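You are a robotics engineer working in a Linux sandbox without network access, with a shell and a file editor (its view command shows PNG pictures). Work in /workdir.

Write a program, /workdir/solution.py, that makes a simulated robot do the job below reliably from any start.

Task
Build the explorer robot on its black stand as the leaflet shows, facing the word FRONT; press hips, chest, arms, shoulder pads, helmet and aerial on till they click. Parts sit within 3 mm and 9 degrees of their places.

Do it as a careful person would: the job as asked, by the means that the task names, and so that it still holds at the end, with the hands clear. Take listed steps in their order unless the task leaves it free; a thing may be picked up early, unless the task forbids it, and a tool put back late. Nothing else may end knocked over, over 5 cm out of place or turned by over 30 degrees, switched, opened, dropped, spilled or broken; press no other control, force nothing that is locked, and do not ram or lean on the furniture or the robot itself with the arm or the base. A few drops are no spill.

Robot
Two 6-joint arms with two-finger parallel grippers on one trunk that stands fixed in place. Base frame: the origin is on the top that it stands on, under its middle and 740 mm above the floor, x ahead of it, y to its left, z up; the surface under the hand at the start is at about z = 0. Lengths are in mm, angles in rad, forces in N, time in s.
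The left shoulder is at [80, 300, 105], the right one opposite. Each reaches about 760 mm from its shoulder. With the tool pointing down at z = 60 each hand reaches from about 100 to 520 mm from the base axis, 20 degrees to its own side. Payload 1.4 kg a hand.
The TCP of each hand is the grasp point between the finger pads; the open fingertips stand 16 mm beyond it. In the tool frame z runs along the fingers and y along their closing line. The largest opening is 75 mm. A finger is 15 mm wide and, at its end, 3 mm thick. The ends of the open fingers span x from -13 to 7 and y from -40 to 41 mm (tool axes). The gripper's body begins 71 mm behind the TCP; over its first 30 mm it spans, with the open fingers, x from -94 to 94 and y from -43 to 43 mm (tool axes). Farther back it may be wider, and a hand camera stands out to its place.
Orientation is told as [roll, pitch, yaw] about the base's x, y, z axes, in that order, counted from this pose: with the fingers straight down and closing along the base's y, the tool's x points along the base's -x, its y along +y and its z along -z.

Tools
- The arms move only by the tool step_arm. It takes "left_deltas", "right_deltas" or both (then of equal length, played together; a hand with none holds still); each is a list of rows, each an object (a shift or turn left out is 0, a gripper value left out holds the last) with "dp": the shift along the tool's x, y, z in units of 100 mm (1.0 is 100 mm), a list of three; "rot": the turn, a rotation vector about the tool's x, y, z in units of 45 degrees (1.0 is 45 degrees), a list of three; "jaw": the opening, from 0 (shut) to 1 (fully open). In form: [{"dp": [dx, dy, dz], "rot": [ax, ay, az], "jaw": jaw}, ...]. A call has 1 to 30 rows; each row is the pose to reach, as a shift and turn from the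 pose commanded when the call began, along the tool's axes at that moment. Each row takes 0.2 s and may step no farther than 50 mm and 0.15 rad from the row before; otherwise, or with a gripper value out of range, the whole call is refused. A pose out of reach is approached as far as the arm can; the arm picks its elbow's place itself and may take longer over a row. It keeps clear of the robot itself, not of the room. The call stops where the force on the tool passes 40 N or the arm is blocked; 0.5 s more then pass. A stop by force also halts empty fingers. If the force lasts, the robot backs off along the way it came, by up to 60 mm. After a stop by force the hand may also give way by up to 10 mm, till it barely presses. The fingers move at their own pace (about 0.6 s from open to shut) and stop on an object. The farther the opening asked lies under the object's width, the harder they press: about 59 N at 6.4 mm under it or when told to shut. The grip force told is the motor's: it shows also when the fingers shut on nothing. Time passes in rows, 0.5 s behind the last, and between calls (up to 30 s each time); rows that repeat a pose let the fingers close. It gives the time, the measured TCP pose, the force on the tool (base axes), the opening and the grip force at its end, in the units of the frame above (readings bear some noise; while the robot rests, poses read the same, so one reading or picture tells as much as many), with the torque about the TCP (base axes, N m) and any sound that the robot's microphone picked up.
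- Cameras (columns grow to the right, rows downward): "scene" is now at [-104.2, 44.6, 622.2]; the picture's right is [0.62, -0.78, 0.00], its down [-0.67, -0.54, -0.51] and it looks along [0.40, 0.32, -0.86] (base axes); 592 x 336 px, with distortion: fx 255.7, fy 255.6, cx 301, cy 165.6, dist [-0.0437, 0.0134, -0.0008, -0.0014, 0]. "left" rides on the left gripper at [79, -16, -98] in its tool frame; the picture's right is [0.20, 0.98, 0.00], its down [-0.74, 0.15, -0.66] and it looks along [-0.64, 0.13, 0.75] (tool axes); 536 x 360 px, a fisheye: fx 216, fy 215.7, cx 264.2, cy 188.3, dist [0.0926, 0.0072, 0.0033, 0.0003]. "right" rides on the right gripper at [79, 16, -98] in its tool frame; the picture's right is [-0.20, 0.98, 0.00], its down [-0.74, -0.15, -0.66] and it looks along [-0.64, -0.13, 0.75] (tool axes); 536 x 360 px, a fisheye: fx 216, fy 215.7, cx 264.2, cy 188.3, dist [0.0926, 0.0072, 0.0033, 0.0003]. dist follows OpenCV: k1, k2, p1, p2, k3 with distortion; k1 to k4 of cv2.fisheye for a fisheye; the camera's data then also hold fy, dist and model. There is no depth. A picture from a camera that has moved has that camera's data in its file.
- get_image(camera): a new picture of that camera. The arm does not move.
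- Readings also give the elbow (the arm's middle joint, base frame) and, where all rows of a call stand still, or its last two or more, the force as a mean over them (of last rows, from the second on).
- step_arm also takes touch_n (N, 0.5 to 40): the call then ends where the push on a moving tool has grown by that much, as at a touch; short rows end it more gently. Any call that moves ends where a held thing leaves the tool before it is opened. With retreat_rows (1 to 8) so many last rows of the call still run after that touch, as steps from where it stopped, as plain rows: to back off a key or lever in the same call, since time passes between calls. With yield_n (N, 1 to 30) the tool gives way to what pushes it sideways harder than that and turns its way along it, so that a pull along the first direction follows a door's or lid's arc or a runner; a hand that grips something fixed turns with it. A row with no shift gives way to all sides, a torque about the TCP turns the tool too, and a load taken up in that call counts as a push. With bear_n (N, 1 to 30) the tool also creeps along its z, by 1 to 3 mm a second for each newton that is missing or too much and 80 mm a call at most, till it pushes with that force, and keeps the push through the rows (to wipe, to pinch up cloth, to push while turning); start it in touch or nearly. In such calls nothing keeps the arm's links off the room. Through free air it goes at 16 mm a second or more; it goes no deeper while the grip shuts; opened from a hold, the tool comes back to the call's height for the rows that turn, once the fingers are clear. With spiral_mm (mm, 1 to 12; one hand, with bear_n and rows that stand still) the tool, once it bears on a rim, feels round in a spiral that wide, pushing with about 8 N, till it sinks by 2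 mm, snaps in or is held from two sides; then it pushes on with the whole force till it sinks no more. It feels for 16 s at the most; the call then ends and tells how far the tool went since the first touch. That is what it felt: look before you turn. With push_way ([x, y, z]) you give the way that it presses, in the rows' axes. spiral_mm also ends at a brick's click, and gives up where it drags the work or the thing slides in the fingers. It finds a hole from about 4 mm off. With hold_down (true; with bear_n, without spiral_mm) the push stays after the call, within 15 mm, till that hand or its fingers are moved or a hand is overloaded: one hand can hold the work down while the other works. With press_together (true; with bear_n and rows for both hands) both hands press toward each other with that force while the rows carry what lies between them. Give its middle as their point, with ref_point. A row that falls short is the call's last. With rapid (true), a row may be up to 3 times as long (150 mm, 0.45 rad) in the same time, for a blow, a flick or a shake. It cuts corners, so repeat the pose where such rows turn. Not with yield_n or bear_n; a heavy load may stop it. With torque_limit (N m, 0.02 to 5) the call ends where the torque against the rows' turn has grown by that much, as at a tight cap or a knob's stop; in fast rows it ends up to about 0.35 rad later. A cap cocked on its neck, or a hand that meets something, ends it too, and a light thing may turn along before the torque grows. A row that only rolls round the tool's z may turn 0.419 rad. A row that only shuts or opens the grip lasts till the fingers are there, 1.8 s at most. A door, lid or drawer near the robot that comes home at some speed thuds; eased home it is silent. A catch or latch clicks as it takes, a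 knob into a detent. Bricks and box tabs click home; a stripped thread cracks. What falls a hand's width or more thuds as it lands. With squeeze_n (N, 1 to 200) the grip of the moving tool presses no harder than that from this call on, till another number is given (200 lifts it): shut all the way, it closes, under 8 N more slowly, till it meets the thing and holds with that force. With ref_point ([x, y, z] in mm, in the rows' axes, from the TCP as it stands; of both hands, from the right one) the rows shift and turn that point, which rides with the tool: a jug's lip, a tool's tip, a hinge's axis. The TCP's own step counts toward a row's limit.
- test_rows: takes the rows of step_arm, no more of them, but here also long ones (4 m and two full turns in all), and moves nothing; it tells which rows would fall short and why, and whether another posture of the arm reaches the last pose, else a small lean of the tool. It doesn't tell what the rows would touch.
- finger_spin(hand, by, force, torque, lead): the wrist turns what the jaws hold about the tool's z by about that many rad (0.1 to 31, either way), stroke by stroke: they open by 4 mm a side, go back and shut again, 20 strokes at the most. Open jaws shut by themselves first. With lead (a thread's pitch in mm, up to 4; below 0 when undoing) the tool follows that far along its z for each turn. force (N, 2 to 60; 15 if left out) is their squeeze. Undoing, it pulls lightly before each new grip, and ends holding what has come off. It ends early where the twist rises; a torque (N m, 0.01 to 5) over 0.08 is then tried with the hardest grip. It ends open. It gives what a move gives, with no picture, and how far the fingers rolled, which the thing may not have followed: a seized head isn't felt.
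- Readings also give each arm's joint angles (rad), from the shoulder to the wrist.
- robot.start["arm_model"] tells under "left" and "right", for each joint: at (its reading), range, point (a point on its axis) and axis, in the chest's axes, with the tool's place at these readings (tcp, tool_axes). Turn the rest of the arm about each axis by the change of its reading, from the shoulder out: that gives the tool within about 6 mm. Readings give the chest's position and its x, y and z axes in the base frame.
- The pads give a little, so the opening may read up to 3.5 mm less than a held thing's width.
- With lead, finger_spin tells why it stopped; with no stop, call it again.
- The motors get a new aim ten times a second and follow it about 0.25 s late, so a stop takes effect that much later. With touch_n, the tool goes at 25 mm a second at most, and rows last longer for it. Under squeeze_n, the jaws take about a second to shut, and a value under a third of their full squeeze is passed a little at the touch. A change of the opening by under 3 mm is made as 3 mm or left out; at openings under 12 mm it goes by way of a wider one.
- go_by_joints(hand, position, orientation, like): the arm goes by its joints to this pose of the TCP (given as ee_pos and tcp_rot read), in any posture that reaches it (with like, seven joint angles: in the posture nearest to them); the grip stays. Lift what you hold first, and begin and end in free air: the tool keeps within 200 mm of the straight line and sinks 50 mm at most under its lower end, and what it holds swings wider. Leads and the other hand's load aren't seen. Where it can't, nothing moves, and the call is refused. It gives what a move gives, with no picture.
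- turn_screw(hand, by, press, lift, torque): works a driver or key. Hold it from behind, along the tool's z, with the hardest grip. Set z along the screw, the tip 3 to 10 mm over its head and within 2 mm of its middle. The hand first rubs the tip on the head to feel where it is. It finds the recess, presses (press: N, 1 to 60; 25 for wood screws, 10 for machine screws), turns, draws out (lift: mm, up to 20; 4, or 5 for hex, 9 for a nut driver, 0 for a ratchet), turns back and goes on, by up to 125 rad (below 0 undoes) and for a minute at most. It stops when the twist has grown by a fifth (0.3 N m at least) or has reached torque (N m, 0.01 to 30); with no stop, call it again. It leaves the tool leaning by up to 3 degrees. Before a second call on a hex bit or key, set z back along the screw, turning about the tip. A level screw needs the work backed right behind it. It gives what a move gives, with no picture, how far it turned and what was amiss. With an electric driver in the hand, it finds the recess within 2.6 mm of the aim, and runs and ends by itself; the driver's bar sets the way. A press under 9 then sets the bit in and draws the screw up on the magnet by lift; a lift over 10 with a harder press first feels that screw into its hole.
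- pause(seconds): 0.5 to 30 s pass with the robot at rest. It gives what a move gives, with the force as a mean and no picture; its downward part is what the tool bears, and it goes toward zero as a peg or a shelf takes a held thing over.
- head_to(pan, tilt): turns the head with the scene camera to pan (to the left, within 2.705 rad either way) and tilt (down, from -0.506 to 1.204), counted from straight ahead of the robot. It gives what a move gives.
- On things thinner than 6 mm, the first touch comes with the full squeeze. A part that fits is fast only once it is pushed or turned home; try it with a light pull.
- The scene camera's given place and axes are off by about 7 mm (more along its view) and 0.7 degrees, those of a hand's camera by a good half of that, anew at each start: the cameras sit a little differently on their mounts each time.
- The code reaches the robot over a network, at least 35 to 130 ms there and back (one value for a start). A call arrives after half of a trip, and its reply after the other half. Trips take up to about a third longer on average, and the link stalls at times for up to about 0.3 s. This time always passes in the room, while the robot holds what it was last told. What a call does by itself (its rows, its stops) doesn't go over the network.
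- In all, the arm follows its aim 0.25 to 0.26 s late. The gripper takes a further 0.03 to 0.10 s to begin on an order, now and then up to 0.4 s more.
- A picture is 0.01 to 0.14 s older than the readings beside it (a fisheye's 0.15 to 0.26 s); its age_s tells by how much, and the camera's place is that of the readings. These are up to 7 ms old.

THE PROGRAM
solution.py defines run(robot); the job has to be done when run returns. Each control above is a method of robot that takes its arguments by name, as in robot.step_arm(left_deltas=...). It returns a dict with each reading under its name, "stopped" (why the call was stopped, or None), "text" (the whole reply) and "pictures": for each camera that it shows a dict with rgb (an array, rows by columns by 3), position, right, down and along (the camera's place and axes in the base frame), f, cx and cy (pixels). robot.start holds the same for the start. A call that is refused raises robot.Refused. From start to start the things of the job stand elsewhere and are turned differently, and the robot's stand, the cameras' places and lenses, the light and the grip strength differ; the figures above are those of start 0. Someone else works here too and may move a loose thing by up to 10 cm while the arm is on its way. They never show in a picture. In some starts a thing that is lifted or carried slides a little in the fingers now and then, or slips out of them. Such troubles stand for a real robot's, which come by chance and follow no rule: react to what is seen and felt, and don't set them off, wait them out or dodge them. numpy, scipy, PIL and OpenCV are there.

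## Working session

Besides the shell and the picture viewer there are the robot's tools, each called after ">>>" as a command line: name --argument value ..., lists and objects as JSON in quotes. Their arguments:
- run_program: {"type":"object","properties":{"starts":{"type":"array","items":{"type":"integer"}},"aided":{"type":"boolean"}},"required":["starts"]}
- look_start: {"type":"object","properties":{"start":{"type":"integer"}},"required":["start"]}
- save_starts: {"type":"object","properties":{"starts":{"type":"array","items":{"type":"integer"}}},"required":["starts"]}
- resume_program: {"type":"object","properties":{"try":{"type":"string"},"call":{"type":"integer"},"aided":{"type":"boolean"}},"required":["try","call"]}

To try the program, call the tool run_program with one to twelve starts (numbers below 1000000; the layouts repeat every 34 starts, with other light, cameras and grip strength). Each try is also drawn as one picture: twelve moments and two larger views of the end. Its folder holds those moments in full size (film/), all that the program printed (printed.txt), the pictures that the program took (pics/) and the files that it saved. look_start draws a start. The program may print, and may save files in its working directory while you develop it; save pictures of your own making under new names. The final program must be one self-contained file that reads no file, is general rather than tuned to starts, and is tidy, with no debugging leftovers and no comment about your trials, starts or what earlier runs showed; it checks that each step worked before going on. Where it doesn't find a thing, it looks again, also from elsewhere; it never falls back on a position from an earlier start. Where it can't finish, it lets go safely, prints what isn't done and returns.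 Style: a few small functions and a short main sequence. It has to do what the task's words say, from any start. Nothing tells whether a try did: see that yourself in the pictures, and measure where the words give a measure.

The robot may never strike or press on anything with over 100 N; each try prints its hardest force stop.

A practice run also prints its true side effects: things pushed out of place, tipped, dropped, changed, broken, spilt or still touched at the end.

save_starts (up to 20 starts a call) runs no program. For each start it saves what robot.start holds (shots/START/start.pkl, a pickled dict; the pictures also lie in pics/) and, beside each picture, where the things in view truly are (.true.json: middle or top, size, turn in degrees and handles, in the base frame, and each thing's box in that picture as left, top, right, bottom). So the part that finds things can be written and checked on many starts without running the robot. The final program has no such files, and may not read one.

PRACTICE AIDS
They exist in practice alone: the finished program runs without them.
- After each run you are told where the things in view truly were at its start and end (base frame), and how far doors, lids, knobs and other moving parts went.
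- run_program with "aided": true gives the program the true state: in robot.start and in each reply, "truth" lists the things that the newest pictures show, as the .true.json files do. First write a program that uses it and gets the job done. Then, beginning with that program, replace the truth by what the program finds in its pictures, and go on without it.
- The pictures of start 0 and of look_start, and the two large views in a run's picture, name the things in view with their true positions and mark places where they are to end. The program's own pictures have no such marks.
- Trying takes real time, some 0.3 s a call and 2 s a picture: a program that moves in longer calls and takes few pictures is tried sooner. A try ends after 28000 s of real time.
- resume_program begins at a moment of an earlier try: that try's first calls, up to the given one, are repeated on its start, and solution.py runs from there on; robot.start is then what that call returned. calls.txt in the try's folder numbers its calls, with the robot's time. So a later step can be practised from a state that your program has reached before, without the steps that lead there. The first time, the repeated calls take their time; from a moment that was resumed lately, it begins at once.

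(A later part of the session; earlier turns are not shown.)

```bash
cd /workdir && cat shapes.py calib.py cam.py build.py; cat pr.sh sm.sh t72.py st.py show.py
```

```text
from calib import *

# Each paint's tint on an upright face (log red/green, log blue/green, log brightness, all against the mat's colour)
# and how far hue and brightness stray from that.
TINTS = {"white": (0, -.03, .3, .07, .4), "grey": (-.04, -.02, -.15, .07, .35), "black": (-.03, .02, -.85, .08, .35),
         "purple": (.44, .7, -.2, .2, .6), "orange": (.52, -.58, -.25, .17, .6), "blue": (-.68, .19, -.3, .16, .6),
         "yellow": (.14, -.92, 0, .18, .6), "green": (-.27, -.56, -.25, .13, .6), "mat": (-.32, -.09, -.7, .07, .5),
         "wood": (.13, -.22, -.05, .055, .6), "visor": (-.5, .2, -.6, .3, .5), "hole": (0, 0, -1.3, .3, .6), "any": (0, 0, 0, 9, 9)}
PAINTS, PALETTE = list(TINTS), np.float32(list(TINTS.values()))
MAT, WOOD, HOLE, ANY = (PAINTS.index(name) for name in ("mat", "wood", "hole", "any"))

def likeness(tints, paint, rise=None):
    """From 0 to 1, how like a paint the tints are; rise is the upward part of the face's normal, if that is known."""
    p = PALETTE[paint]
    shade = tints[..., 2] - p[..., 2] - .55 * (.5 if rise is None else rise)
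    d = ((tints[..., 0] - p[..., 0]) ** 2 + (tints[..., 1] - p[..., 1]) ** 2) / p[..., 3] ** 2
    return (1 + (d + (shade / p[..., 4]) ** 2 * (.3 if rise is None else 1)) / 6) ** -2

def tint(pic, mat_colour):
    logs = np.log(cv2.GaussianBlur(pic.rgb, (0, 0), .7) / mat_colour * [.7, 1, .9] + .08)
    red, blue = logs[..., 0] - logs[..., 1], logs[..., 2] - logs[..., 1]
    red = np.where(pic.rgb[..., 0] > 245, np.maximum(red, np.minimum(-.6 * blue, .13)), red)
    pic.tints = np.dstack([red, blue, logs.mean(-1)]).astype(np.float32)

def ring(z, wx, wy, c=0.0, x=0.0, y=0.0):
    """Corners of a level rectangle, cut off by c."""
    a, b = wx / 2, wy / 2
    return [(x + i * u, y + j * v, z) for u, v in ([(a - c, b), (a, b - c)] if c else [(a, b)]) for i in (-1, 1) for j in (-1, 1)]

def disc(z, d, x=0.0, y=0.0):
    return [(x + d / 2 * np.cos(a), y + d / 2 * np.sin(a), z) for a in np.arange(16) * np.pi / 8]

def block(z0, z1, *size, **at):
    return ring(z0, *size, **at) + ring(z1, *size, **at)

def rod(z0, z1, d, **at):
    return disc(z0, d, **at) + disc(z1, d, **at)

def peg(z0, z1, w, tip, **at):
    return block(z0, z1 - tip, w, w, **at) + ring(z1, w - 2 * tip * .6, w - 2 * tip * .6, **at)

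class Shape:
    """A union of painted convex solids."""

    def __init__(self, *solids):
        self.solids = solids
        self.points = np.vstack([p for _, p in solids]).astype(float)
        planes, first, paint, edges, start = [], [], [], [], 0
        for name, points in solids:
            hull = ConvexHull(points)
            alike = (np.abs(hull.equations[:, None] - hull.equations) < [.02, .02, .02, .3]).all(-1)
            faces, face = np.unique(alike.argmax(1), return_inverse=True)
            for i, corners in enumerate(hull.simplices):
                for k, j in enumerate(hull.neighbors[i]):
                    if face[i] < face[j]:
                        edges.append([*np.delete(corners, k) + start, face[i] + len(planes), face[j] + len(planes)])
            first.append(len(planes)); planes += list(hull.equations[faces]); paint += [PAINTS.index(name)] * len(faces)
            start += len(points)
        self.planes, self.first, self.paint, self.edges = map(np.array, (planes, first, paint, edges))
        self.solid = np.searchsorted(self.first, np.arange(len(planes)), "right") - 1
        self.low, self.high = self.points.min(0), self.points.max(0)
        ends = self.points[self.edges[:, :2]]
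        dots = np.vstack([np.linspace(a, b, int(np.linalg.norm(b - a) / 7) + 2) for a, b in ends])
        self.dots = dots[np.unique(np.rint(dots / 3), axis=0, return_index=True)[1]]
        self.middle, self.radius = (self.low + self.high) / 2, np.linalg.norm(self.high - self.low) / 2

    def cast(self, T, origin, rays):
        """Distance along each ray to the shape standing at T (inf for a miss), and the face that it meets."""
        o, r = (origin - T[:3, 3]) @ T[:3, :3], rays @ T[:3, :3]
        reach, face = np.full(len(r), np.inf), np.zeros(len(r), int)
        v = self.middle - o
        near = np.nonzero(v @ v - np.maximum(r @ v, 0) ** 2 < self.radius ** 2)[0]
        if len(near):
            slope = (r[near] @ self.planes[:, :3].T).astype(np.float32) + np.float32(1e-9)
            t = -(self.planes[:, :3] @ o + self.planes[:, 3]).astype(np.float32) / slope
            enter = np.where(slope < 0, t, -np.inf)
            a = np.maximum.reduceat(enter, self.first, 1)
            a[(a > np.minimum.reduceat(np.where(slope > 0, t, np.inf), self.first, 1)) | (a < 0)] = np.inf
            reach[near] = a.min(1)
            face[near] = np.where(self.solid == a.argmin(1)[:, None], enter, -np.inf).argmax(1)
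        return reach, face

    def gap(self, T, points):
        """How far points lie outside the shape (at least); below zero inside."""
        local = (points - T[:3, 3]) @ T[:3, :3]
        return np.maximum.reduceat(local @ self.planes[:, :3].T + self.planes[:, 3], self.first, -1).min(-1)

FINGER = [(14.7, -3.8, 6.3, .1, 2.6), (8.7, -11, 6.1, .3, 3.8), (-6.3, -23.3, 6, .6, 5.9), (-23.3, -33.7, 8.6, .5, 9.1),
          (-46.3, -51, 9.4, 1.1, 17.4), (-63, -56, 11, 1, 24)]

FINGERTIP = np.array([1, 0, 14.7])

def finger_solids(width, count):
    cuts = [[[(x, s * (width / 2 + gap + t), z) for x in (a, b) for t in (0, thick)] for z, a, b, gap, thick in FINGER] for s in (-1, 1)]
    return [("any", c[k] + c[k + 1]) for c in cuts for k in range(count)]

@lru_cache(100)
def gripper(width):
    """The fingers at an opening, and the body behind them, in the tool frame."""
    return Shape(*finger_solids(width, 5), ("any", block(-100, -63, 106, max(86, width + 50), x=-41)))

LENS = pose(np.array([[.203, -.738, -.643], [.979, .153, .133], [0, -.657, .754]]), (79, -16, -98))
WRIST = Shape(("any", apply(LENS, np.array(block(-24, 3, 24, 24)))), ("any", block(-135, -100, 76, 30, x=34, y=-16)),
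              ("any", rod(-200, -100, 78, x=-44)))
BODY = Shape(("any", rod(0, 60, 132, x=60, y=300)), ("any", rod(60, 165, 148, x=60, y=300)),
              ("any", block(0, 4, 76, 216, x=50, y=300)), ("any", rod(0, 600, 120, x=-12, y=-8)))
from cam import *

class Calibration:
    """Where an arm's tool and camera truly are, learnt from the mat's grid.

    Unknowns, six of each: joint offsets, joint play, give under gravity, place of the trunk, camera mount."""
    SPREAD = np.array([.035] * 6 + [.003, .001, .001, .002, .001, .001] + [1e-5, .006, .004, .006, .008, 1e-5]
                      + [60, 60, 3, .005, .008, .15] + [4] * 3 + [.005] * 3)

    def __init__(self, mount):
        self.mount0 = mount
        self.x = np.zeros(30); self.x[[13, 15, 16, 22]] = .006, .005, .01, -.017; self.cov = np.diag(self.SPREAD ** 2)
        self.prior = np.diag(self.SPREAD ** -2.0); self.pull = self.prior @ self.x
        self.seen = []

    def terms(self, q, push):
        load = weight_lever(q) / [1, 300, 300, 100, 100, 100]
        return np.hstack([np.eye(6), np.diag(np.tanh(push / .004)), np.diag(load)])

    def trunk(self):
        return shifted(np.eye(4), self.x[18:24])

    def mount(self):
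        return shifted(self.mount0, self.x[24:])

    def tool(self, q, push=np.zeros(6)):
        return self.trunk() @ fk(q + self.terms(q, push) @ self.x[:18])

    def joints(self, T, push=np.zeros(6)):
        q = ik(inv(self.trunk()) @ T)
        return q - self.terms(q, push) @ self.x[:18]

    def camera(self, q, B):
        T, points, axes = chain(q + B @ self.x[:18])
        C = T @ self.mount()
        J = np.zeros((6, 30))
        J[:, :18] = np.vstack([np.cross(axes, C[:3, 3] - points).T, axes.T]) @ B
        J[:, 18:24] = np.eye(6); J[:3, 21:24] = np.cross(np.eye(3), C[:3, 3]).T
        J[:3, 24:27] = J[3:, 27:] = T[:3, :3]
        return self.trunk() @ C, J

    def pin_mount(self, mount):
        """Takes in where the camera sees the point between the fingers."""
        A = np.zeros((3, 30)); A[:, 24:27] = np.eye(3); A[:, 27:] = np.cross(self.mount0[:3, 3], np.eye(3)).T
        self.prior += A.T @ A / .15 ** 2; self.pull += A.T @ A[:, 24:] @ difference(mount, self.mount0) / .15 ** 2
        self.solve()

    def learn(self, q, push, C, cov):
        self.seen = self.seen[-79:] + [(q, self.terms(q, push), C, np.linalg.inv(cov + NOISE))]
        self.solve()

    def solve(self):
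        for _ in range(2):
            H, g = self.prior.copy(), self.pull - self.prior @ self.x
            for q, B, C, W in self.seen:
                model, J = self.camera(q, B)
                e = difference(C, model)
                W = W / (1 + e @ W @ e / 25)
                H += J.T @ W @ J; g += J.T @ W @ e
            self.cov = np.linalg.inv(H); self.x = self.x + self.cov @ g

NOISE = np.diag(np.array([.6] * 3 + [.003] * 3) ** 2)

def grid_pose(pic, C, mat):
    """The camera's pose by the mat's grid, to within whole squares, and its covariance; None where too little of it shows."""
    out = gridpose(pic, inv(mat) @ C)
    if out is None or out[2] < 200 or out[2] < .66 * out[3]:
        return None
    A = np.kron(np.eye(2), mat[:3, :3])
    return mat @ out[0], A @ np.linalg.inv(out[1] + np.diag([.01] * 3 + [100] * 3)) @ A.T * 4

def unwrap(cal, pic, mat):
    """Picks the grid's square by the calibration: the pose, its misfit, and by how much the next square is worse."""
    C, J = cal.camera(pic.q, cal.terms(pic.q, pic.push))
    T, cov = pic.grid
    W = np.linalg.inv(J @ cal.cov @ J.T + NOISE + cov)
    near = np.rint(mat[:3, :2].T @ (C - T)[:3, 3] / GRID)
    poses = [pose(p=mat[:3, :2] @ (near + [i, j]) * GRID) @ T for i in (-1, 0, 1) for j in (-1, 0, 1)]
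    misfit = np.array([difference(U, C) @ W @ difference(U, C) for U in poses])
    return poses[misfit.argmin()], misfit.min(), np.sort(misfit)[1] - misfit.min()

def find_mat(pic, C):
    """A frame on the mat's grid, fixed so that the camera of this picture stands where it is thought to."""
    r, m, w, uv = ridges(pic)
    lines = np.cross(m @ C[:3, :3].T, [0, 0, 1])
    frame = pose(rz(np.angle(np.minimum(w, .015) @ np.exp(4j * np.arctan2(lines[:, 1], lines[:, 0]))) / 4), (0, 0, .4))
    guess = inv(frame) @ C
    T = gridpose(pic, guess)[0]
    return pose(p=C[:3, 3] * [1, 1, 0]) @ pose(rz(-difference(T, guess)[5])) @ pose(p=-(frame @ T)[:3, 3] * [1, 1, 0]) @ frame
from kin import *
GRID = 20.0
class Picture:
    def __init__(self, data):
        self.rgb = data["rgb"].astype(np.float32)
        self.focal = np.array([data["f"], data["fy"]]); self.centre = np.array([data["cx"], data["cy"]])
        self.dist = np.array(data["dist"], float); self.fisheye = data["model"] == "fisheye"
        axes = np.array([data["right"], data["down"], data["along"]], float).T
        u, _, vt = np.linalg.svd(axes)
        self.told = pose(u @ vt, data["position"]); self.pose = self.told.copy()
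    tints = own = info = None; blockers = ()
    def shows(self, uv, rim=3):
        return ((uv > rim) & (uv < np.array(self.rgb.shape[1::-1]) - 1 - rim)).all(-1)
    def pixels(self, v):
        k = self.dist
        if self.fisheye:
            r = np.hypot(v[..., 0], v[..., 1]) + 1e-9
            a = np.arctan2(r, v[..., 2]); a2 = a * a
            n = v[..., :2] * (a * (1 + a2 * (k[0] + a2 * (k[1] + a2 * (k[2] + a2 * k[3])))) / r)[..., None]
        else:
            z = np.maximum(v[..., 2], 1e-3)
            x, y = v[..., 0] / z, v[..., 1] / z; r2 = np.minimum(x * x + y * y, 4)
            g = 1 + r2 * (k[0] + r2 * (k[1] + r2 * k[4]))
            n = np.stack([x * g + 2 * k[2] * x * y + k[3] * (r2 + 2 * x * x), y * g + k[2] * (r2 + 2 * y * y) + 2 * k[3] * x * y], -1)
        return n * self.focal + self.centre
    def project(self, P, T=None):
        T = self.pose if T is None else T
        return self.pixels((P - T[:3, 3]) @ T[:3, :3])
    def rays(self, uv):
        n = (np.asarray(uv, float) - self.centre) / self.focal; k = self.dist
        if self.fisheye:
            d = np.hypot(n[..., 0], n[..., 1]) + 1e-9; a = np.minimum(d, 1.5)
            for _ in range(5):
                a2 = a * a
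                a = a - (a * (1 + a2 * (k[0] + a2 * (k[1] + a2 * (k[2] + a2 * k[3])))) - d) / (1 + a2 * (3 * k[0] + a2 * (5 * k[1] + a2 * (7 * k[2] + 9 * a2 * k[3]))))
            return np.concatenate([n * (np.sin(a) / d)[..., None], np.cos(a)[..., None]], -1)
        v = np.concatenate([n, np.ones(n.shape[:-1] + (1,))], -1)
        for _ in range(8):
            v[..., :2] += (np.asarray(uv) - self.pixels(v)) / self.focal
        return v / np.linalg.norm(v, axis=-1, keepdims=True)
    def on_level(self, uv, z=0.0):
        d = self.rays(uv) @ self.pose[:3, :3].T
        return self.pose[:3, 3] + d * ((z - self.pose[2, 3]) / np.minimum(d[..., 2:], -1e-6))
def sample(im, uv):
    sh = uv.shape[:-1]
    m = np.ascontiguousarray(uv.reshape(-1, 1, 2) if len(sh) != 2 else uv, np.float32)
    return cv2.remap(im, m, None, cv2.INTER_LINEAR, borderMode=cv2.BORDER_REPLICATE).reshape(sh + im.shape[2:])
def matmask(pic):
    L = np.log(cv2.GaussianBlur(pic.rgb, (0, 0), 1.2) + 6)
    gr, bg = L[..., 1] - L[..., 0], L[..., 2] - L[..., 1]
    return ((gr > 0.16) & (bg > -0.45) & (bg < 0.03)).astype(np.uint8)
def ridges(pic):
    """unit rays of points on the grid lines and normals of planes through line and camera"""
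    mask = cv2.erode(matmask(pic), np.ones((5, 5), np.uint8))
    g = np.log(cv2.GaussianBlur(pic.rgb @ np.float32([.3, .4, .3]), (0, 0), 1.1) + 6)
    d = lambda im, x, y: cv2.Sobel(im, cv2.CV_32F, x, y, ksize=3) / (8 if x + y == 1 else 4)
    gx, gy, xx, yy, xy = d(g, 1, 0), d(g, 0, 1), d(g, 2, 0), d(g, 0, 2), d(g, 1, 1)
    a, b = (cv2.GaussianBlur(t, (0, 0), 0.7) for t in ((xx - yy) / 2, xy))
    lam = (xx + yy) / 2 - np.hypot(a, b)
    y, x = np.nonzero((mask > 0) & (lam < -0.004) & (np.hypot(a, b) > -0.3 * lam))
    w = -lam * (lam < 0) * mask
    a2, b2 = (cv2.GaussianBlur(t * w, (0, 0), 2.0)[y, x] for t in (a, b))
    ang = 0.5 * np.arctan2(-b2, -a2); n = np.stack([np.cos(ang), np.sin(ang)], 1)
    t = -(gx[y, x] * n[:, 0] + gy[y, x] * n[:, 1]) / lam[y, x]
    ok = np.abs(t) < 0.55
    uv = (np.stack([x, y], 1) + n * t[:, None])[ok]; n = n[ok]
    r = pic.rays(uv); m = np.cross(r, pic.rays(uv + n[:, ::-1] * [1, -1]))
    return r, m / np.linalg.norm(m, axis=1, keepdims=True), -lam[y, x][ok], uv
def level(R, r, m, w):
    for s in (0.2, 0.12, 0.08, 0.05, 0.05, 0.04, 0.04):
        M = m @ R.T; ax = (np.abs(M[:, 1]) < np.abs(M[:, 0])).astype(int)
        e = M[np.arange(len(M)), ax]; J = np.cross(M, np.eye(3)[ax])
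        W = w / (1 + (e / s) ** 2) ** 2 * ((r @ R[2]) < -0.15)
        R = turn(-np.linalg.solve(J.T * W @ J + 1e-3 * np.eye(3), J.T * W @ e)) @ R
    return R
def gridterms(T, r, m):
    D = r @ T[:3, :3].T; M = m @ T[:3, :3].T; i = np.arange(len(r))
    ax = (np.abs(M[:, 0]) < np.abs(M[:, 1])).astype(int)   # coordinate that is constant along the line
    h = T[2, 3]; s = -h / np.minimum(D[:, 2], -1e-3)
    off = D[i, ax] * s; c = T[ax, 3] + off
    e = (c + GRID / 2) % GRID - GRID / 2
    N = np.eye(3)[ax] * h + np.outer(off, [0, 0, 1]); rho = np.hypot(h, off); N /= rho[:, None]
    k = 216 / s
    res = e * h / rho * k; gap = GRID * h / rho * k
    J = np.hstack([N * k[:, None], np.cross(D, N) * 216])
    ok = (D[:, 2] < -0.1) & (gap > 5) & (np.abs(M[i, 1 - ax]) < 0.2)
    return res, J, gap, ok, c, ax
def gridfit(T, r, m, w, scales=(3, 2, 2, 1.2, 1.2, 0.7, 0.7, 0.5, 0.5)):
    for s in scales:
        res, J, gap, ok, c, ax = gridterms(T, r, m)
        W = w * ok * (gap > 4 * s) / (1 + (res / s) ** 2) ** 2
        H = J.T * W @ J
        T = shifted(T, -np.linalg.solve(H + np.diag([.1] * 3 + [3000] * 3), J.T * W @ res))
    res, J, gap, ok, c, ax = gridterms(T, r, m)
    return T, H, float((w * ok * (np.abs(res) < 0.7)).sum()), float((w*ok).sum())
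def gridpose(pic, T, wide=True):
    r, m, w, uv = ridges(pic); w = np.minimum(w / 0.015, 1)
    if len(r) < 100: return None
    R = level(T[:3, :3], r, m, w); best = None
    for tilt in ([0,0,0],[.015,0,0],[-.015,0,0],[0,.015,0],[0,-.015,0]):
        T1 = pose(turn(tilt)@R, T[:3, 3]); res, J, gap, ok, c, ax = gridterms(T1, r, m)
        ok &= gap > 9
        hs = np.arange(-25, 25.1, 1.0) + T[2, 3]; off = (c - T[ax, 3]) / T[2, 3]
        Z = np.array([np.exp(2j * np.pi / GRID * (T[a, 3] + np.outer(hs, off[ok & (ax == a)]))) @ w[ok & (ax == a)] for a in (0, 1)])
        k = np.abs(Z).sum(0).argmax()
        T1[:3, 3] = [*(T[:2, 3] - np.angle(Z[:, k]) * GRID / 2 / np.pi), hs[k]]
        out = gridfit(T1, r, m, w)
        if best is None or out[2] > best[2]: best = out
    return best
"""Joins the modules into one file without the development notes."""
import ast, re, sys
out=[]
for name in 'kin cam calib shapes fit parts scene arm plan bench planner job'.split():
    text=open(f'/workdir/{name}.py').read(); lines=text.split('\n'); drop=set()
    for node in ast.walk(ast.parse(text)):
        seg=lambda n: ast.get_source_segment(text,n)
        if (isinstance(node,ast.ImportFrom) and node.names[0].name=='*' or isinstance(node,ast.FunctionDef) and node.name=='note'
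            or isinstance(node,ast.Expr) and seg(node).startswith('note(') or isinstance(node,ast.If) and seg(node.test)=='DEBUG'
            or isinstance(node,ast.Assign) and seg(node).startswith('DEBUG')):
            drop|=set(range(node.lineno-1,node.end_lineno))
    out.append('\n'.join(l for i,l in enumerate(lines) if i not in drop).strip('\n'))
text='\n\n\n'.join(out)+'\n'
text=re.sub(r'\n{2,}(?=(def |class |@|# ---))','\n\n\n',text)
text=re.sub(r'\n{4,}','\n\n\n',text)
compile(text,'solution.py','exec')
open(sys.argv[1] if len(sys.argv)>1 else '/workdir/solution.py','w').write(text)
print(text.count('\n'),'lines')
#!/bin/bash
# compact print of a run's log: pr.sh RUN [from-regex] [start] [to-regex]
f=$(ls -d /workdir/runs/$(printf %03d $1)_start${3}*|head -1)/printed.txt
sed -n "/${2:-.}/,/${4:-NEVER}/p" $f | sed 's/  */ /g; s/\[ /[/g; s/ \]/]/g; s/\(\[[^]]*\]\)/\1/g; s/\([0-9]\.[0-9]\)[0-9]\{2,\}/\1/g' | python3 -c "
import sys,re
for l in sys.stdin:
    l=re.sub(r'\[([^\]\']*)\]',lambda m:'['+' '.join(('%.1f'%float(x)).replace('-0.0','0').replace('.0','') for x in m.group(1).split())+']' if re.fullmatch(r'[-0-9. e]*',m.group(1)) else m.group(0),l.rstrip())
    if l: print(l[:170])"
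#!/bin/bash
# summary of a run: sm.sh RUN
for d in /workdir/runs/$(printf %03d $1)_start*; do echo "== ${d##*start}"; grep -E "^(step|[0-9]+ |Trace|[A-Za-z]*Error|not done|Not done)" $d/printed.txt | cut -c1-100 | uniq -c | awk '$2~/^[0-9]+$/{sub(/\)/,"",$(NF-4)); printf "%s:%s ", $2, $(NF-4); next}{n=$1; $1=""; print "\n   " $0 (n>1?" x" n:"")}END{print ""}'; done
from st import *
run,start=map(int,sys.argv[1].split(':')); shots,log=loadrun(run,start); a,b=map(int,sys.argv[2:4])
sh={s[4]:(i,s) for i,s in enumerate(shots)}
for k,(n,kw,r) in enumerate(log):
    if a<=k<b:
        if n=='get_image':
            i,s=sh.get(k+1,(None,None)); print(k,'pic',i,s and (s[0].tool[:3,3].round(),lean(s[0].tool),np.round(getattr(s[0],'info',()))),[(t['name'][-6:],np.round(t['centre']).astype(int).tolist(),t['yaw'],t.get('tilt')) for t in r.get('truth',[]) if any(w in t['name'] for w in sys.argv[4:])]); continue
        T=read_pose(r); print(k,n,len(kw.get('left_deltas',[])),'tip',apply(T,FINGERTIP).round(0),'cam z %.0f'%apply(T,WRIST.points)[:,2].min(),'q3 %.2f'%ik(T)[2],'w',r['left_width'],r['left_gripper_force'],'F',r['left_wrist_force'],(r['stopped'] or '')[:40],r.get('heard') or '')
from show import *
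def state(run,start,step):
    u=Un(open(f'/workdir/runs/{run:03d}_start{start}/state{step}.pkl','rb')); u.robot=None; job=CUR['job']=u.load(); job.arm.shunned=[]; return job
def listing(job):
    for t in job.things:
        if t not in job.built: print('  ',t.kind.name,t.pose[:3,3].round(0),'up',t.pose[2,:3].round(1),'yaw %d'%np.degrees(np.arctan2(t.pose[1,0],t.pose[0,0])),'az/r %d %d'%job.bearing(t.middle))
lean=lambda T:round(np.degrees(np.arctan2(-T[2,0],-T[2,2])))
def tellplan(p,T=None): print(p and ('cost %.1f w %d'%(p.cost,p.width),p.goal is not None and p.goal[:3,3].round(),p.first[:3,3].round()))
def final(run,start,step,k=-1):
    job=state(run,start,step); shots,log=loadrun(run,start)
    job.things=list(job.built)
    for n,T in shots[k][1]:
        if not any(t.kind.name==n and np.linalg.norm(t.pose[:3,3]-T[:3,3])<8 for t in job.built): job.things.append(Thing(ALL[n],T))
    return job,shots,log
def live(job,shot):
    p=copy.copy(shot[0]); p.rgb=p.rgb.astype(np.float32); tint(p,job.arm.mat_colour); p.blockers=p.blockers[:1]; return p
from devrun import *
from look import virt
from mont import *
import glob
def loadrun(n,s=''):
    return pickle.load(open(glob.glob(f'/workdir/runs/{int(n):03d}_start{s}*')[0]+'/log.pkl','rb'))[:2]
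def overlay(shot,k=2):
    p,things,held,in_hand,idx=shot[:5]
    im=up(p.rgb[:,:,::-1].copy(),k); p=copy.copy(p); p.rgb=p.rgb.astype(np.float32)
    L=[(ALL[n].shape,T) for n,T in things if n!=held and n in ALL]
    if held: L.append((ALL[held].shape,p.tool@in_hand))
    p.blockers=p.blockers[:1]
    for s,T in L:
        if np.linalg.norm(T[:3,3]-p.pose[:3,3])>330 or not p.shows(p.project(apply(T,s.middle)),-40): continue
        for u in Outline(s,T,p,[o for o in L if o[1] is not T],3).uv: cv2.circle(im,(int((u[0]+.5)*k*8-4),int((u[1]+.5)*k*8-4)),6,(0,255,255),-1,cv2.LINE_AA,3)
    return im
if __name__=='__main__':
    shots,log=loadrun(*sys.argv[1].split(':'))
    ims=[overlay(shots[int(i)])[80:640,236:836] for i in sys.argv[2:]]
    print(len(shots)); mont(ims,min(3,len(ims)))
```

```bash
cd /workdir && sed -i "s/np.round(getattr(s\[0\],'info',()))/np.round(getattr(s[0],'info',None) or ())/" t72.py && ./pr.sh 51 "^6 " 9 "^9 " | head -80; ls runs/051_start9
```

```text
6 hips (call 139) wall 273 cpu 68
 plan 0.7 w 38 lean 32.0
 other rest 0.15 0.15 [0 0 1]
 seen chest 0.15 [-0.6 0.1 0 0 0 0.2]
 gripped -0.9 share 0.17 in hand [2.4 -0.2 1.9 -1.1 0.4 -1.1]
 H 0.29 310.8
 seen chest 0.2 [1.5 -3 0 0 0 2.6]
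found 23 missing [] [('helmet', 777.0, 469.0, [-0.0, -0.0, 1.0])]
 pinch helmet 16.66 tilt -0.59 tip z 22.76 31.85 32.5 by 126.0 miss [0.6 -0.1 2.6]
step 7: stopped in row 8 (left hand): the held thing left the tool; the commanded pose is now the measured one
found 23 missing [] []
found 23 missing [] [('helmet', 777.0, 464.0, [-0.0, -0.0, 1.0])]
 pinch helmet 16.88 tilt -0.58 tip z 24.37 28.79 0.0 by 126.0 miss [4.8 1.6 13.6]
found 23 missing [] [('helmet', 783.0, 461.0, [0.0, -0.0, 1.0])]
found 23 missing [] [('helmet', 780.0, 461.0, [-0.0, 0.0, 1.0])]
 pinch helmet 20.33 tilt -0.58 tip z 23.89 27.42 11.0 by 126.0 miss [6.1 0.8 14.9]
 gone? aerial 433.5
 gone? helmet 2140.03
 gone? aerial 355.54
 gone? helmet 1935.84
found 23 missing [] [('helmet', 791.0, 458.0, [-0.0, -0.0, 1.0])]
 gone? aerial 491.86
 gone? aerial 485.44
found 23 missing [] [('helmet', 788.0, 456.0, [-0.0, 0.0, 1.0])]
 pinch helmet 19.59 tilt -0.6 tip z 28.19 21.94 5.8 by 126.0 miss [4 3.9 10.9]
 gone? aerial 350.07
 gone? aerial 411.87
found 23 missing [] [('helmet', 702.0, 432.0, [-0.6, 0.6, 0.5])]
 gone? aerial 396.96
 gone? aerial 496.58
found 23 missing [] [('helmet', 697.0, 420.0, [-0.6, 0.5, -0.7])]
 gone? aerial 862.98
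step 7: the helmet or a part near it is not where it was
found 23 missing [] [('aerial', 799.0, 418.0, [-0.0, 0.0, 1.0])]
 STRAYS [0 0 0.1 0 0 0]
found 23 missing [] [('helmet', 676.0, 424.0, [0.6, 0.6, -0.6])]
 pinch helmet 1.71 tilt 0.0 tip z 8.0 37.65 38.1 by 126.0 miss [0.1 -0.1 2.6]
found 23 missing [] [('helmet', 582.0, 396.0, [-1.0, -0.0, -0.0])]
 plan 17.7 w 32 lean 46.95
 seen helmet 0.21 [-0.3 0.1 0 -0.1 0.7 -0.3]
 gripped -0.2 share 0.22 in hand [0.9 1.1 -1 -2 1.1 -2.2]
 H 0.28 118.3
 seen helmet 0.2 [2.5 9 0 0 0 -0.3]
 plan 1.1 w 31.6 lean 28.0
 seen hips 0.24 [0.5 -0.7 0 0 0 -0.4]
 gripped -0.6 share 0.26 in hand [-0.2 -0.2 0.7 -0.1 0 -0.2]
 H 0.31 162.7
 S 0.27 92.3 [-0.2 0.1 -0.1] at [0.3 -1.2 18.9] rot [-0.3 -0.5 0]
 H 0.31 162.7
 S 0.26 90.2 [-0.1 0.1 -0.1] at [1.2 -2.4 3.5] rot [-0.4 -0.5 0.2]
 engaged [-1.1 -0.8 -7.5] [-1.7 -0.9 -10.5] [-2.4 -0.5 1.2]
 H 0.28 161.7
 S 0.28 92.5 [-0.2 0.1 -0.2] at [-0.8 -0.1 -10.1] rot [-2 -1.3 0.3]
 down [0.5 0.5 0.8] [1.5 -0.6 1.4] rot [0.1 0 0.3]
 press 28 [0.2 0.4 22.8] 1 0
 mounted 0.46 [0.2 -0.1 0.2 -0.1 0.1 0.1]
7 waist (call 332) wall 642 cpu 196
 plan 7.4 w 34 lean 28.0
 other rest 0.07 0.03 [0 -1 0.2]
 seen waist 0.07 [-0.3 0.2 0 0 0 -0.2]
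 gripped -1.4 share 0.06 in hand [-1.8 0.2 1.1 -0.7 -0.1 -2]
 H 0.26 108.6
 S 0.37 153.2 [-0.1 -0.1 0] at [-2.1 -1.9 19.1] rot [-0.6 0 0.7]
 H 0.28 107.6
 S 0.37 141.3 [0.1 0 -0.1] at [0.7 -2.9 5.1] rot [-0.6 0 0.2]
 engaged [-1.2 1 -3.3] [-1 0.9 -9.6] [-0.4 0.9 -0.3]
 H 0.25 108.6
 S 0.39 133.6 [0 0 0.1] at [0.1 1.3 -9.7] rot [-2.2 -2.3 0]
 down [0.1 1.3 -0.4] [2 -0.4 0.5] rot [0 -0.2 -0.3]
 mounted 0.28 [0 -0.1 0.1 0 0 -1.4]
8 chest (call 350) wall 686 cpu 206
 plan 1.2 w 38 lean 36.0
 seen chest 0.18 [0 0 0 0 0 0.3]
 gripped -0.9 share 0.11 in hand [1.7 -0.5 0.8 -0.8 0.2 -1.1]
 H 0.18 290.7
 S 0.4 99.9 [-0.1 -0.1 0.4] at [1.2 -1.7 17.4] rot [-0.7 -1 -0.4]
 H 0.17 289.7
 S 0.44 84.9 [0 0 -0.1] at [4.4 -2.5 1.8] rot [-0.5 -1 0]
 engaged [1.3 0.6 -7] [1.8 0.5 -9.4] [-1.7 -0.9 2]
 H 0.18 289.7
calls.txt
film
film.png
log.pkl
pics
printed.txt
solution.py
state0.pkl
state1.pkl
state2.pkl
state3.pkl
state4.pkl
state5.pkl
state6.pkl
state7.pkl
state8.pkl
state9.pkl
```

View /workdir/start0/pics/000_scene.png

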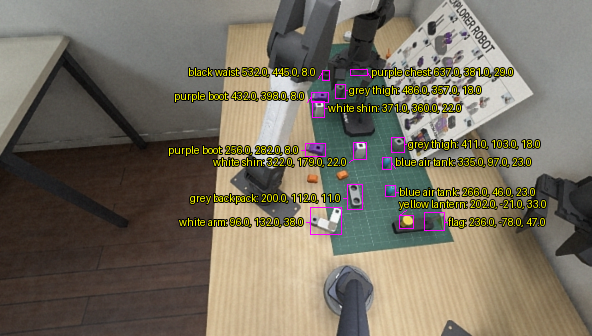

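```bash
cd /workdir && python3 t72.py 51:9 160 262 helmet aerial | sed 's/  */ /g' | cut -c1-210
```

```text
160 step_arm 22 tip [772. 458. 39.] cam z 16 q3 0.94 w 13.0 0.0 F [1.8, 0.3, -0.2] stopped in row 8 (left hand): the held t 
161 go_by_joints 0 tip [772. 458. 38.] cam z 15 q3 0.94 w 0.0 35.0 F [-0.1, -0.9, 0.1] 
162 step_arm 2 tip [772. 459. 38.] cam z 15 q3 0.94 w 12.0 0.0 F [-1.3, 1.0, -0.9] 
163 step_arm 8 tip [736. 449. 49.] cam z 27 q3 1.26 w 12.0 0.0 F [2.4, 1.1, -0.1] 
164 step_arm 30 tip [455. 232. 188.] cam z 188 q3 1.87 w 75.0 0.0 F [1.0, 0.6, 0.4] 
165 step_arm 5 tip [414. 223. 182.] cam z 187 q3 1.96 w 75.0 0.0 F [1.2, 0.0, 0.9] 
166 pic 43 (array([394., 227., 186.]), 46, array([ 3., 457.])) []
167 step_arm 19 tip [425. 275. 165.] cam z 234 q3 1.33 w 75.0 0.0 F [-2.1, 0.8, -0.4] 
168 pic 44 (array([407., 275., 177.]), 17, array([ 0., 554.])) []
169 step_arm 11 tip [333. 389. 198.] cam z 272 q3 1.45 w 75.0 0.0 F [2.1, 0.5, 0.5] 
170 pic 45 (array([314., 382., 209.]), 13, array([ 1., 387.])) []
171 step_arm 17 tip [285. 217. 155.] cam z 228 q3 1.83 w 5.6 0.1 F [1.6, 0.3, 1.6] 
172 pic 46 (array([269., 217., 167.]), 15, array([ 1., 611.])) []
173 step_arm 7 tip [261. 154. 199.] cam z 272 q3 1.67 w 39.7 0.1 F [-0.5, 0.9, -1.1] 
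174 pic 47 (array([247., 157., 209.]), 15, array([ 2., 469.])) []
175 step_arm 16 tip [238. 26. 143.] cam z 215 q3 1.61 w 39.7 0.0 F [-0.9, 1.9, -1.2] 
176 pic 48 (array([233., 32., 151.]), 15, array([ 1., 533.])) []
177 step_arm 13 tip [137. 128. 110.] cam z 206 q3 2.04 w 74.6 0.0 F [0.0, -1.4, 1.1] 
178 pic 49 (array([131., 129., 121.]), 2, array([ 2., 562.])) []
179 step_arm 11 tip [191. 199. 118.] cam z 225 q3 1.99 w 74.6 0.0 F [-1.5, 0.2, -1.0] 
180 pic 50 (array([183., 195., 132.]), -6, array([ 3., 545.])) []
181 step_arm 11 tip [254. 297. 112.] cam z 179 q3 2.07 w 4.6 0.0 F [0.6, 0.2, 1.0] 
182 pic 51 (array([237., 288., 124.]), 14, array([ 2., 653.])) []
183 step_arm 22 tip [335. 425. 191.] cam z 266 q3 1.39 w 39.7 0.0 F [-1.8, -0.9, -1.5] 
184 pic 52 (array([315., 417., 203.]), 13, array([ 1., 383.])) []
185 step_arm 15 tip [396. 542. 168.] cam z 248 q3 1.24 w 39.7 0.1 F [-1.7, -2.3, -1.3] 
186 pic 53 (array([370., 537., 178.]), 8, array([ 1., 325.])) []
187 step_arm 17 tip [498. 412. 170.] cam z 196 q3 1.44 w 39.7 0.0 F [1.4, 0.1, 0.8] 
188 pic 54 (array([473., 412., 176.]), 37, array([ 1., 528.])) []
189 step_arm 11 tip [534. 301. 199.] cam z 219 q3 1.25 w 74.6 0.0 F [-2.8, 0.4, -0.5] 
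190 pic 55 (array([512., 304., 204.]), 34, array([ 1., 431.])) []
191 step_arm 15 tip [369. 179. 215.] cam z 264 q3 1.45 w 39.7 0.1 F [1.8, 0.2, 1.4] 
192 pic 56 (array([354., 186., 224.]), 26, array([ 7., 449.])) []
193 step_arm 30 tip [690. 384. 114.] cam z 121 q3 0.55 w 74.6 0.0 F [1.0, 0.3, 0.6] 
194 step_arm 1 tip [690. 385. 114.] cam z 121 q3 0.55 w 74.6 0.1 F [-0.3, -0.9, 0.0] 
195 pic 57 (array([664., 391., 117.]), 44, array([ 1., 655.])) []
196 step_arm 7 tip [657. 523. 49.] cam z 67 q3 0.59 w 74.6 0.0 F [-0.3, 0.5, 0.2] 
197 pic 58 (array([628., 527., 53.]), 40, array([ 15., 687.])) []
198 step_arm 20 tip [757. 438. 42.] cam z 28 q3 0.97 w 48.6 0.1 F [1.1, 0.5, -0.2] 
199 pic 59 (array([730., 443., 37.]), 57, array([], dtype=float64)) []
200 step_arm 14 tip [789. 455. 36.] cam z 20 q3 0.49 w 48.6 0.0 F [-2.7, -0.6, 0.8] 
201 step_arm 3 tip [789. 460. 39.] cam z 22 q3 0.46 w 48.6 0.0 F [-0.4, 0.5, 0.4] 
202 step_arm 10 tip [793. 460. 51.] cam z 33 q3 0.41 w 0.0 41.0 F [0.2, 0.2, 0.0] 
203 step_arm 2 tip [792. 459. 48.] cam z 30 q3 0.43 w 49.0 0.0 F [0.4, -0.9, -0.9] 
204 step_arm 15 tip [761. 439. 60.] cam z 43 q3 0.95 w 49.0 0.0 F [3.0, -0.4, -0.6] 
205 step_arm 13 tip [701. 376. 63.] cam z 69 q3 0.79 w 74.9 0.1 F [1.3, -0.5, -0.5] 
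206 pic 60 (array([675., 386., 65.]), 45, array([], dtype=float64)) []
207 step_arm 6 tip [668. 511. 76.] cam z 83 q3 0.71 w 74.9 0.1 F [-2.0, -0.6, -1.1] 
208 pic 61 (array([639., 517., 78.]), 44, array([ 26., 632.])) []
209 step_arm 7 tip [708. 340. 95.] cam z 96 q3 0.68 w 74.9 0.0 F [-0.4, -1.0, -0.9] 
210 pic 62 (array([684., 348., 96.]), 47, array([ 22., 522.])) []
211 step_arm 14 tip [761. 438. 54.] cam z 37 q3 1.00 w 47.8 0.0 F [0.3, -0.5, 0.3] 
212 pic 63 (array([734., 443., 48.]), 58, array([], dtype=float64)) []
213 step_arm 13 tip [793. 456. 37.] cam z 20 q3 0.53 w 47.8 0.2 F [-2.2, -1.4, 0.7] 
214 step_arm 10 tip [798. 457. 52.] cam z 30 q3 0.49 w 11.0 1.0 F [2.1, 1.0, 3.0] 
215 step_arm 23 tip [678. 403. 36.] cam z 21 q3 1.65 w 0.0 9.6 F [1.8, -0.3, -1.9] 
216 step_arm 3 tip [678. 402. 36.] cam z 20 q3 1.65 w 0.0 9.2 F [1.2, 1.0, -0.6] 
217 step_arm 2 tip [678. 403. 36.] cam z 20 q3 1.66 w 47.8 0.1 F [-0.6, -0.4, -0.7] 
218 step_arm 8 tip [646. 388. 51.] cam z 35 q3 1.82 w 47.8 0.1 F [1.8, 0.0, -0.4] 
219 step_arm 24 tip [683. 351. 90.] cam z 94 q3 0.95 w 74.9 0.0 F [-3.1, -0.1, -0.3] 
220 pic 64 (array([659., 362., 93.]), 46, array([ 4., 777.])) []
221 step_arm 7 tip [639. 449. 60.] cam z 75 q3 1.11 w 74.9 0.1 F [1.7, -0.2, -0.1] 
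222 pic 65 (array([612., 454., 63.]), 41, array([ 9., 821.])) []
223 step_arm 15 tip [699. 354. 61.] cam z 74 q3 0.63 w 74.9 0.1 F [-1.9, -0.1, 1.2] 
224 pic 66 (array([674., 365., 65.]), 42, array([ 2., 810.])) []
225 step_arm 6 tip [676. 486. 50.] cam z 64 q3 0.61 w 74.9 0.1 F [-3.2, -1.5, -0.9] 
226 pic 67 (array([649., 490., 53.]), 41, array([], dtype=float64)) []
227 step_arm 19 tip [766. 443. 48.] cam z 23 q3 1.04 w 41.8 0.2 F [0.9, -0.1, 0.4] 
228 pic 68 (array([737., 452., 42.]), 61, array([], dtype=float64)) []
229 step_arm 14 tip [804. 451. 41.] cam z 15 q3 0.49 w 41.8 0.2 F [-4.3, -0.4, 0.5] 
230 step_arm 10 tip [808. 454. 52.] cam z 21 q3 0.48 w 5.8 40.1 F [2.6, 0.1, 0.6] 
231 step_arm 24 tip [684. 416. 43.] cam z 16 q3 1.68 w 6.1 8.4 F [2.5, 0.6, -0.4] 
232 step_arm 3 tip [684. 416. 42.] cam z 15 q3 1.69 w 6.1 8.7 F [1.0, 0.3, 0.4] 
233 step_arm 2 tip [684. 416. 42.] cam z 15 q3 1.69 w 41.9 0.0 F [0.6, 0.1, -0.4] 
234 step_arm 8 tip [649. 407. 53.] cam z 27 q3 1.87 w 41.9 0.0 F [1.7, 1.1, -1.4] 
235 step_arm 30 tip [664. 362. 83.] cam z 107 q3 0.66 w 75.0 0.1 F [-3.9, -0.2, -0.9] 
236 step_arm 7 tip [656. 356. 83.] cam z 114 q3 0.56 w 75.0 0.1 F [-1.2, 0.8, -0.4] 
237 pic 69 (array([631., 365., 89.]), 34, array([ 3., 779.])) []
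238 step_arm 15 tip [660. 453. 82.] cam z 91 q3 0.93 w 75.0 0.1 F [3.6, 1.2, 0.3] 
239 pic 70 (array([634., 457., 84.]), 43, array([ 3., 792.])) []
240 step_arm 6 tip [676. 338. 69.] cam z 81 q3 0.95 w 75.0 0.0 F [-0.2, -0.2, 0.7] 
241 pic 71 (array([653., 345., 74.]), 43, array([ 21., 656.])) []
242 step_arm 8 tip [673. 467. 82.] cam z 91 q3 0.75 w 75.0 0.2 F [-1.8, -0.1, -0.1] 
243 pic 72 (array([645., 473., 85.]), 44, array([ 10., 734.])) []
244 step_arm 11 tip [685. 403. 37.] cam z 37 q3 0.83 w 59.0 0.1 F [0.0, 0.3, 0.2] 
245 pic 73 (array([661., 406., 39.]), 47, array([], dtype=float64)) []
246 step_arm 2 tip [686. 403. 38.] cam z 38 q3 0.83 w 71.0 0.2 F [-1.7, 0.6, -0.7] 
247 step_arm 8 tip [662. 385. 62.] cam z 63 q3 0.99 w 71.0 0.1 F [2.6, 0.0, -1.2] 
248 step_arm 29 tip [417. 215. 171.] cam z 205 q3 1.71 w 75.0 0.0 F [0.9, -0.2, 1.5] 
249 pic 74 (array([398., 220., 179.]), 34, array([ 1., 526.])) []
250 step_arm 10 tip [433. 300. 177.] cam z 184 q3 1.93 w 75.0 0.1 F [1.1, -0.6, 0.8] 
251 pic 75 (array([409., 299., 181.]), 45, array([ 3., 528.])) []
252 step_arm 17 tip [330. 389. 170.] cam z 245 q3 1.59 w 5.0 0.0 F [-0.4, -1.2, -0.7] 
253 pic 76 (array([311., 385., 182.]), 15, array([ 1., 464.])) []
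254 step_arm 13 tip [350. 202. 185.] cam z 257 q3 1.48 w 39.8 0.1 F [-1.7, 0.4, -1.0] 
255 pic 77 (array([335., 204., 197.]), 16, array([ 0., 604.])) []
256 step_arm 11 tip [276. 92. 161.] cam z 232 q3 1.62 w 5.9 0.1 F [0.4, -1.3, 0.6] 
257 pic 78 (array([265., 96., 170.]), 15, array([ 1., 653.])) []
258 step_arm 14 tip [165. -7. 169.] cam z 252 q3 1.34 w 5.9 0.0 F [-0.2, 2.5, -2.3] 
259 pic 79 (array([164., -4., 177.]), 9, array([ 2., 505.])) []
260 step_arm 18 tip [115. 155. 143.] cam z 243 q3 1.97 w 39.8 0.0 F [0.8, -0.3, 0.1] 
261 pic 80 (array([108., 153., 155.]), 1, array([ 3., 424.])) []
```

```bash
cd /workdir && cat t73.py
```

```text
from st import *
run,start=map(int,sys.argv[1].split(':')); shots,log=loadrun(run,start); a,b=map(int,sys.argv[2:4]); C=None
np.set_printoptions(precision=3)
for k,(n,kw,r) in enumerate(log):
    if n=='go_by_joints': C=pose(Rot.from_euler('xyz',kw['orientation']).as_matrix()@DOWN,kw['position'])
    elif n=='step_arm' and C is not None:
        P=[C@pose(turn(np.array(x.get('rot',(0,0,0)))*np.pi/4),np.array(x.get('dp',(0,0,0)))*100) for x in kw['left_deltas']]; C=P[-1]
        if a<=k<b:
            for T in P[-int(sys.argv[4]):]: print('   ',ik(T),apply(T,FINGERTIP).round())
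            print(k,np.delete(r['left_joint angles'],2),apply(read_pose(r),FINGERTIP).round(),'t',r['t'],r['text'][:0]); 
            if len(sys.argv)>5: print(r['text'])
```

```bash
cd /workdir && python3 t73.py 51:9 200 204 3; python3 t73.py 51:9 213 215 3;  python3 t73.py 51:9 229 231 2; python3 t73.py 51:9 155 160 2
```

```text
    [-0.161  1.344  0.471  0.233  1.974  0.915] [787. 457.  22.]
    [-0.161  1.344  0.471  0.233  1.974  0.915] [787. 457.  22.]
    [-0.161  1.344  0.471  0.233  1.974  0.915] [787. 457.  22.]
200 [-0.155  1.318  0.49   0.218  1.983  0.925] [789. 455.  36.] t 443.3 
    [-0.166  1.344  0.471  0.233  1.974  0.915] [786. 460.  22.]
    [-0.166  1.344  0.471  0.233  1.974  0.915] [786. 460.  22.]
    [-0.166  1.344  0.471  0.233  1.974  0.915] [786. 460.  22.]
201 [-0.164  1.328  0.463  0.23   1.977  0.923] [789. 460.  39.] t 444.5 
    [-0.164  1.33   0.453  0.235  1.977  0.922] [790. 460.  40.]
    [-0.164  1.33   0.453  0.235  1.977  0.922] [790. 460.  40.]
    [-0.164  1.33   0.453  0.235  1.977  0.922] [790. 460.  40.]
202 [-0.162  1.335  0.419  0.241  1.977  0.925] [793. 460.  51.] t 447.7 
    [-0.163  1.34   0.423  0.25   1.978  0.926] [791. 459.  44.]
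    [-0.163  1.34   0.423  0.25   1.978  0.926] [791. 459.  44.]
203 [-0.162  1.335  0.424  0.246  1.977  0.925] [792. 459.  48.] t 448.6 
    [-0.196  1.331  0.506  0.187  1.818  0.829] [790. 457.  22.]
    [-0.196  1.331  0.506  0.187  1.818  0.829] [790. 457.  22.]
    [-0.196  1.331  0.506  0.187  1.818  0.829] [790. 457.  22.]
213 [-0.192  1.302  0.527  0.168  1.822  0.838] [793. 456.  37.] t 478.2 
    [-0.193  1.302  0.522  0.168  1.82   0.836] [793. 456.  39.]
    [-0.193  1.302  0.522  0.168  1.82   0.836] [793. 456.  39.]
    [-0.193  1.302  0.522  0.168  1.82   0.836] [793. 456.  39.]
214 [-0.192  1.309  0.487  0.162  1.824  0.84 ] [798. 457.  52.] t 480.9 
    [-0.213  1.356  0.501  0.086  1.679  0.764] [803. 449.  26.]
    [-0.213  1.356  0.501  0.086  1.679  0.764] [803. 449.  26.]
229 [-0.218  1.337  0.499  0.084  1.665  0.75 ] [804. 451.  41.] t 527.1 
    [-0.218  1.339  0.489  0.089  1.665  0.75 ] [805. 451.  43.]
    [-0.218  1.339  0.489  0.089  1.665  0.75 ] [805. 451.  43.]
230 [-0.22   1.34   0.478  0.068  1.669  0.75 ] [808. 454.  52.] t 529.7 
    [-0.234  1.064  1.038 -0.123  1.681  0.766] [759. 455.  29.]
    [-0.234  1.064  1.038 -0.123  1.681  0.766] [759. 455.  29.]
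156 [-0.237  1.037  1.031 -0.108  1.665  0.752] [760. 456.  48.] t 335.7 
    [-0.237  1.351  0.502  0.126  1.678  0.766] [795. 465.  20.]
    [-0.237  1.351  0.502  0.126  1.678  0.766] [795. 465.  20.]
158 [-0.239  1.316  0.534  0.103  1.667  0.754] [796. 465.  36.] t 339.4 
    [-0.239  1.316  0.529  0.104  1.667  0.754] [796. 465.  38.]
    [-0.239  1.316  0.529  0.104  1.667  0.754] [796. 465.  38.]
159 [-0.239  1.319  0.522  0.106  1.665  0.752] [796. 466.  38.] t 341.9 
```

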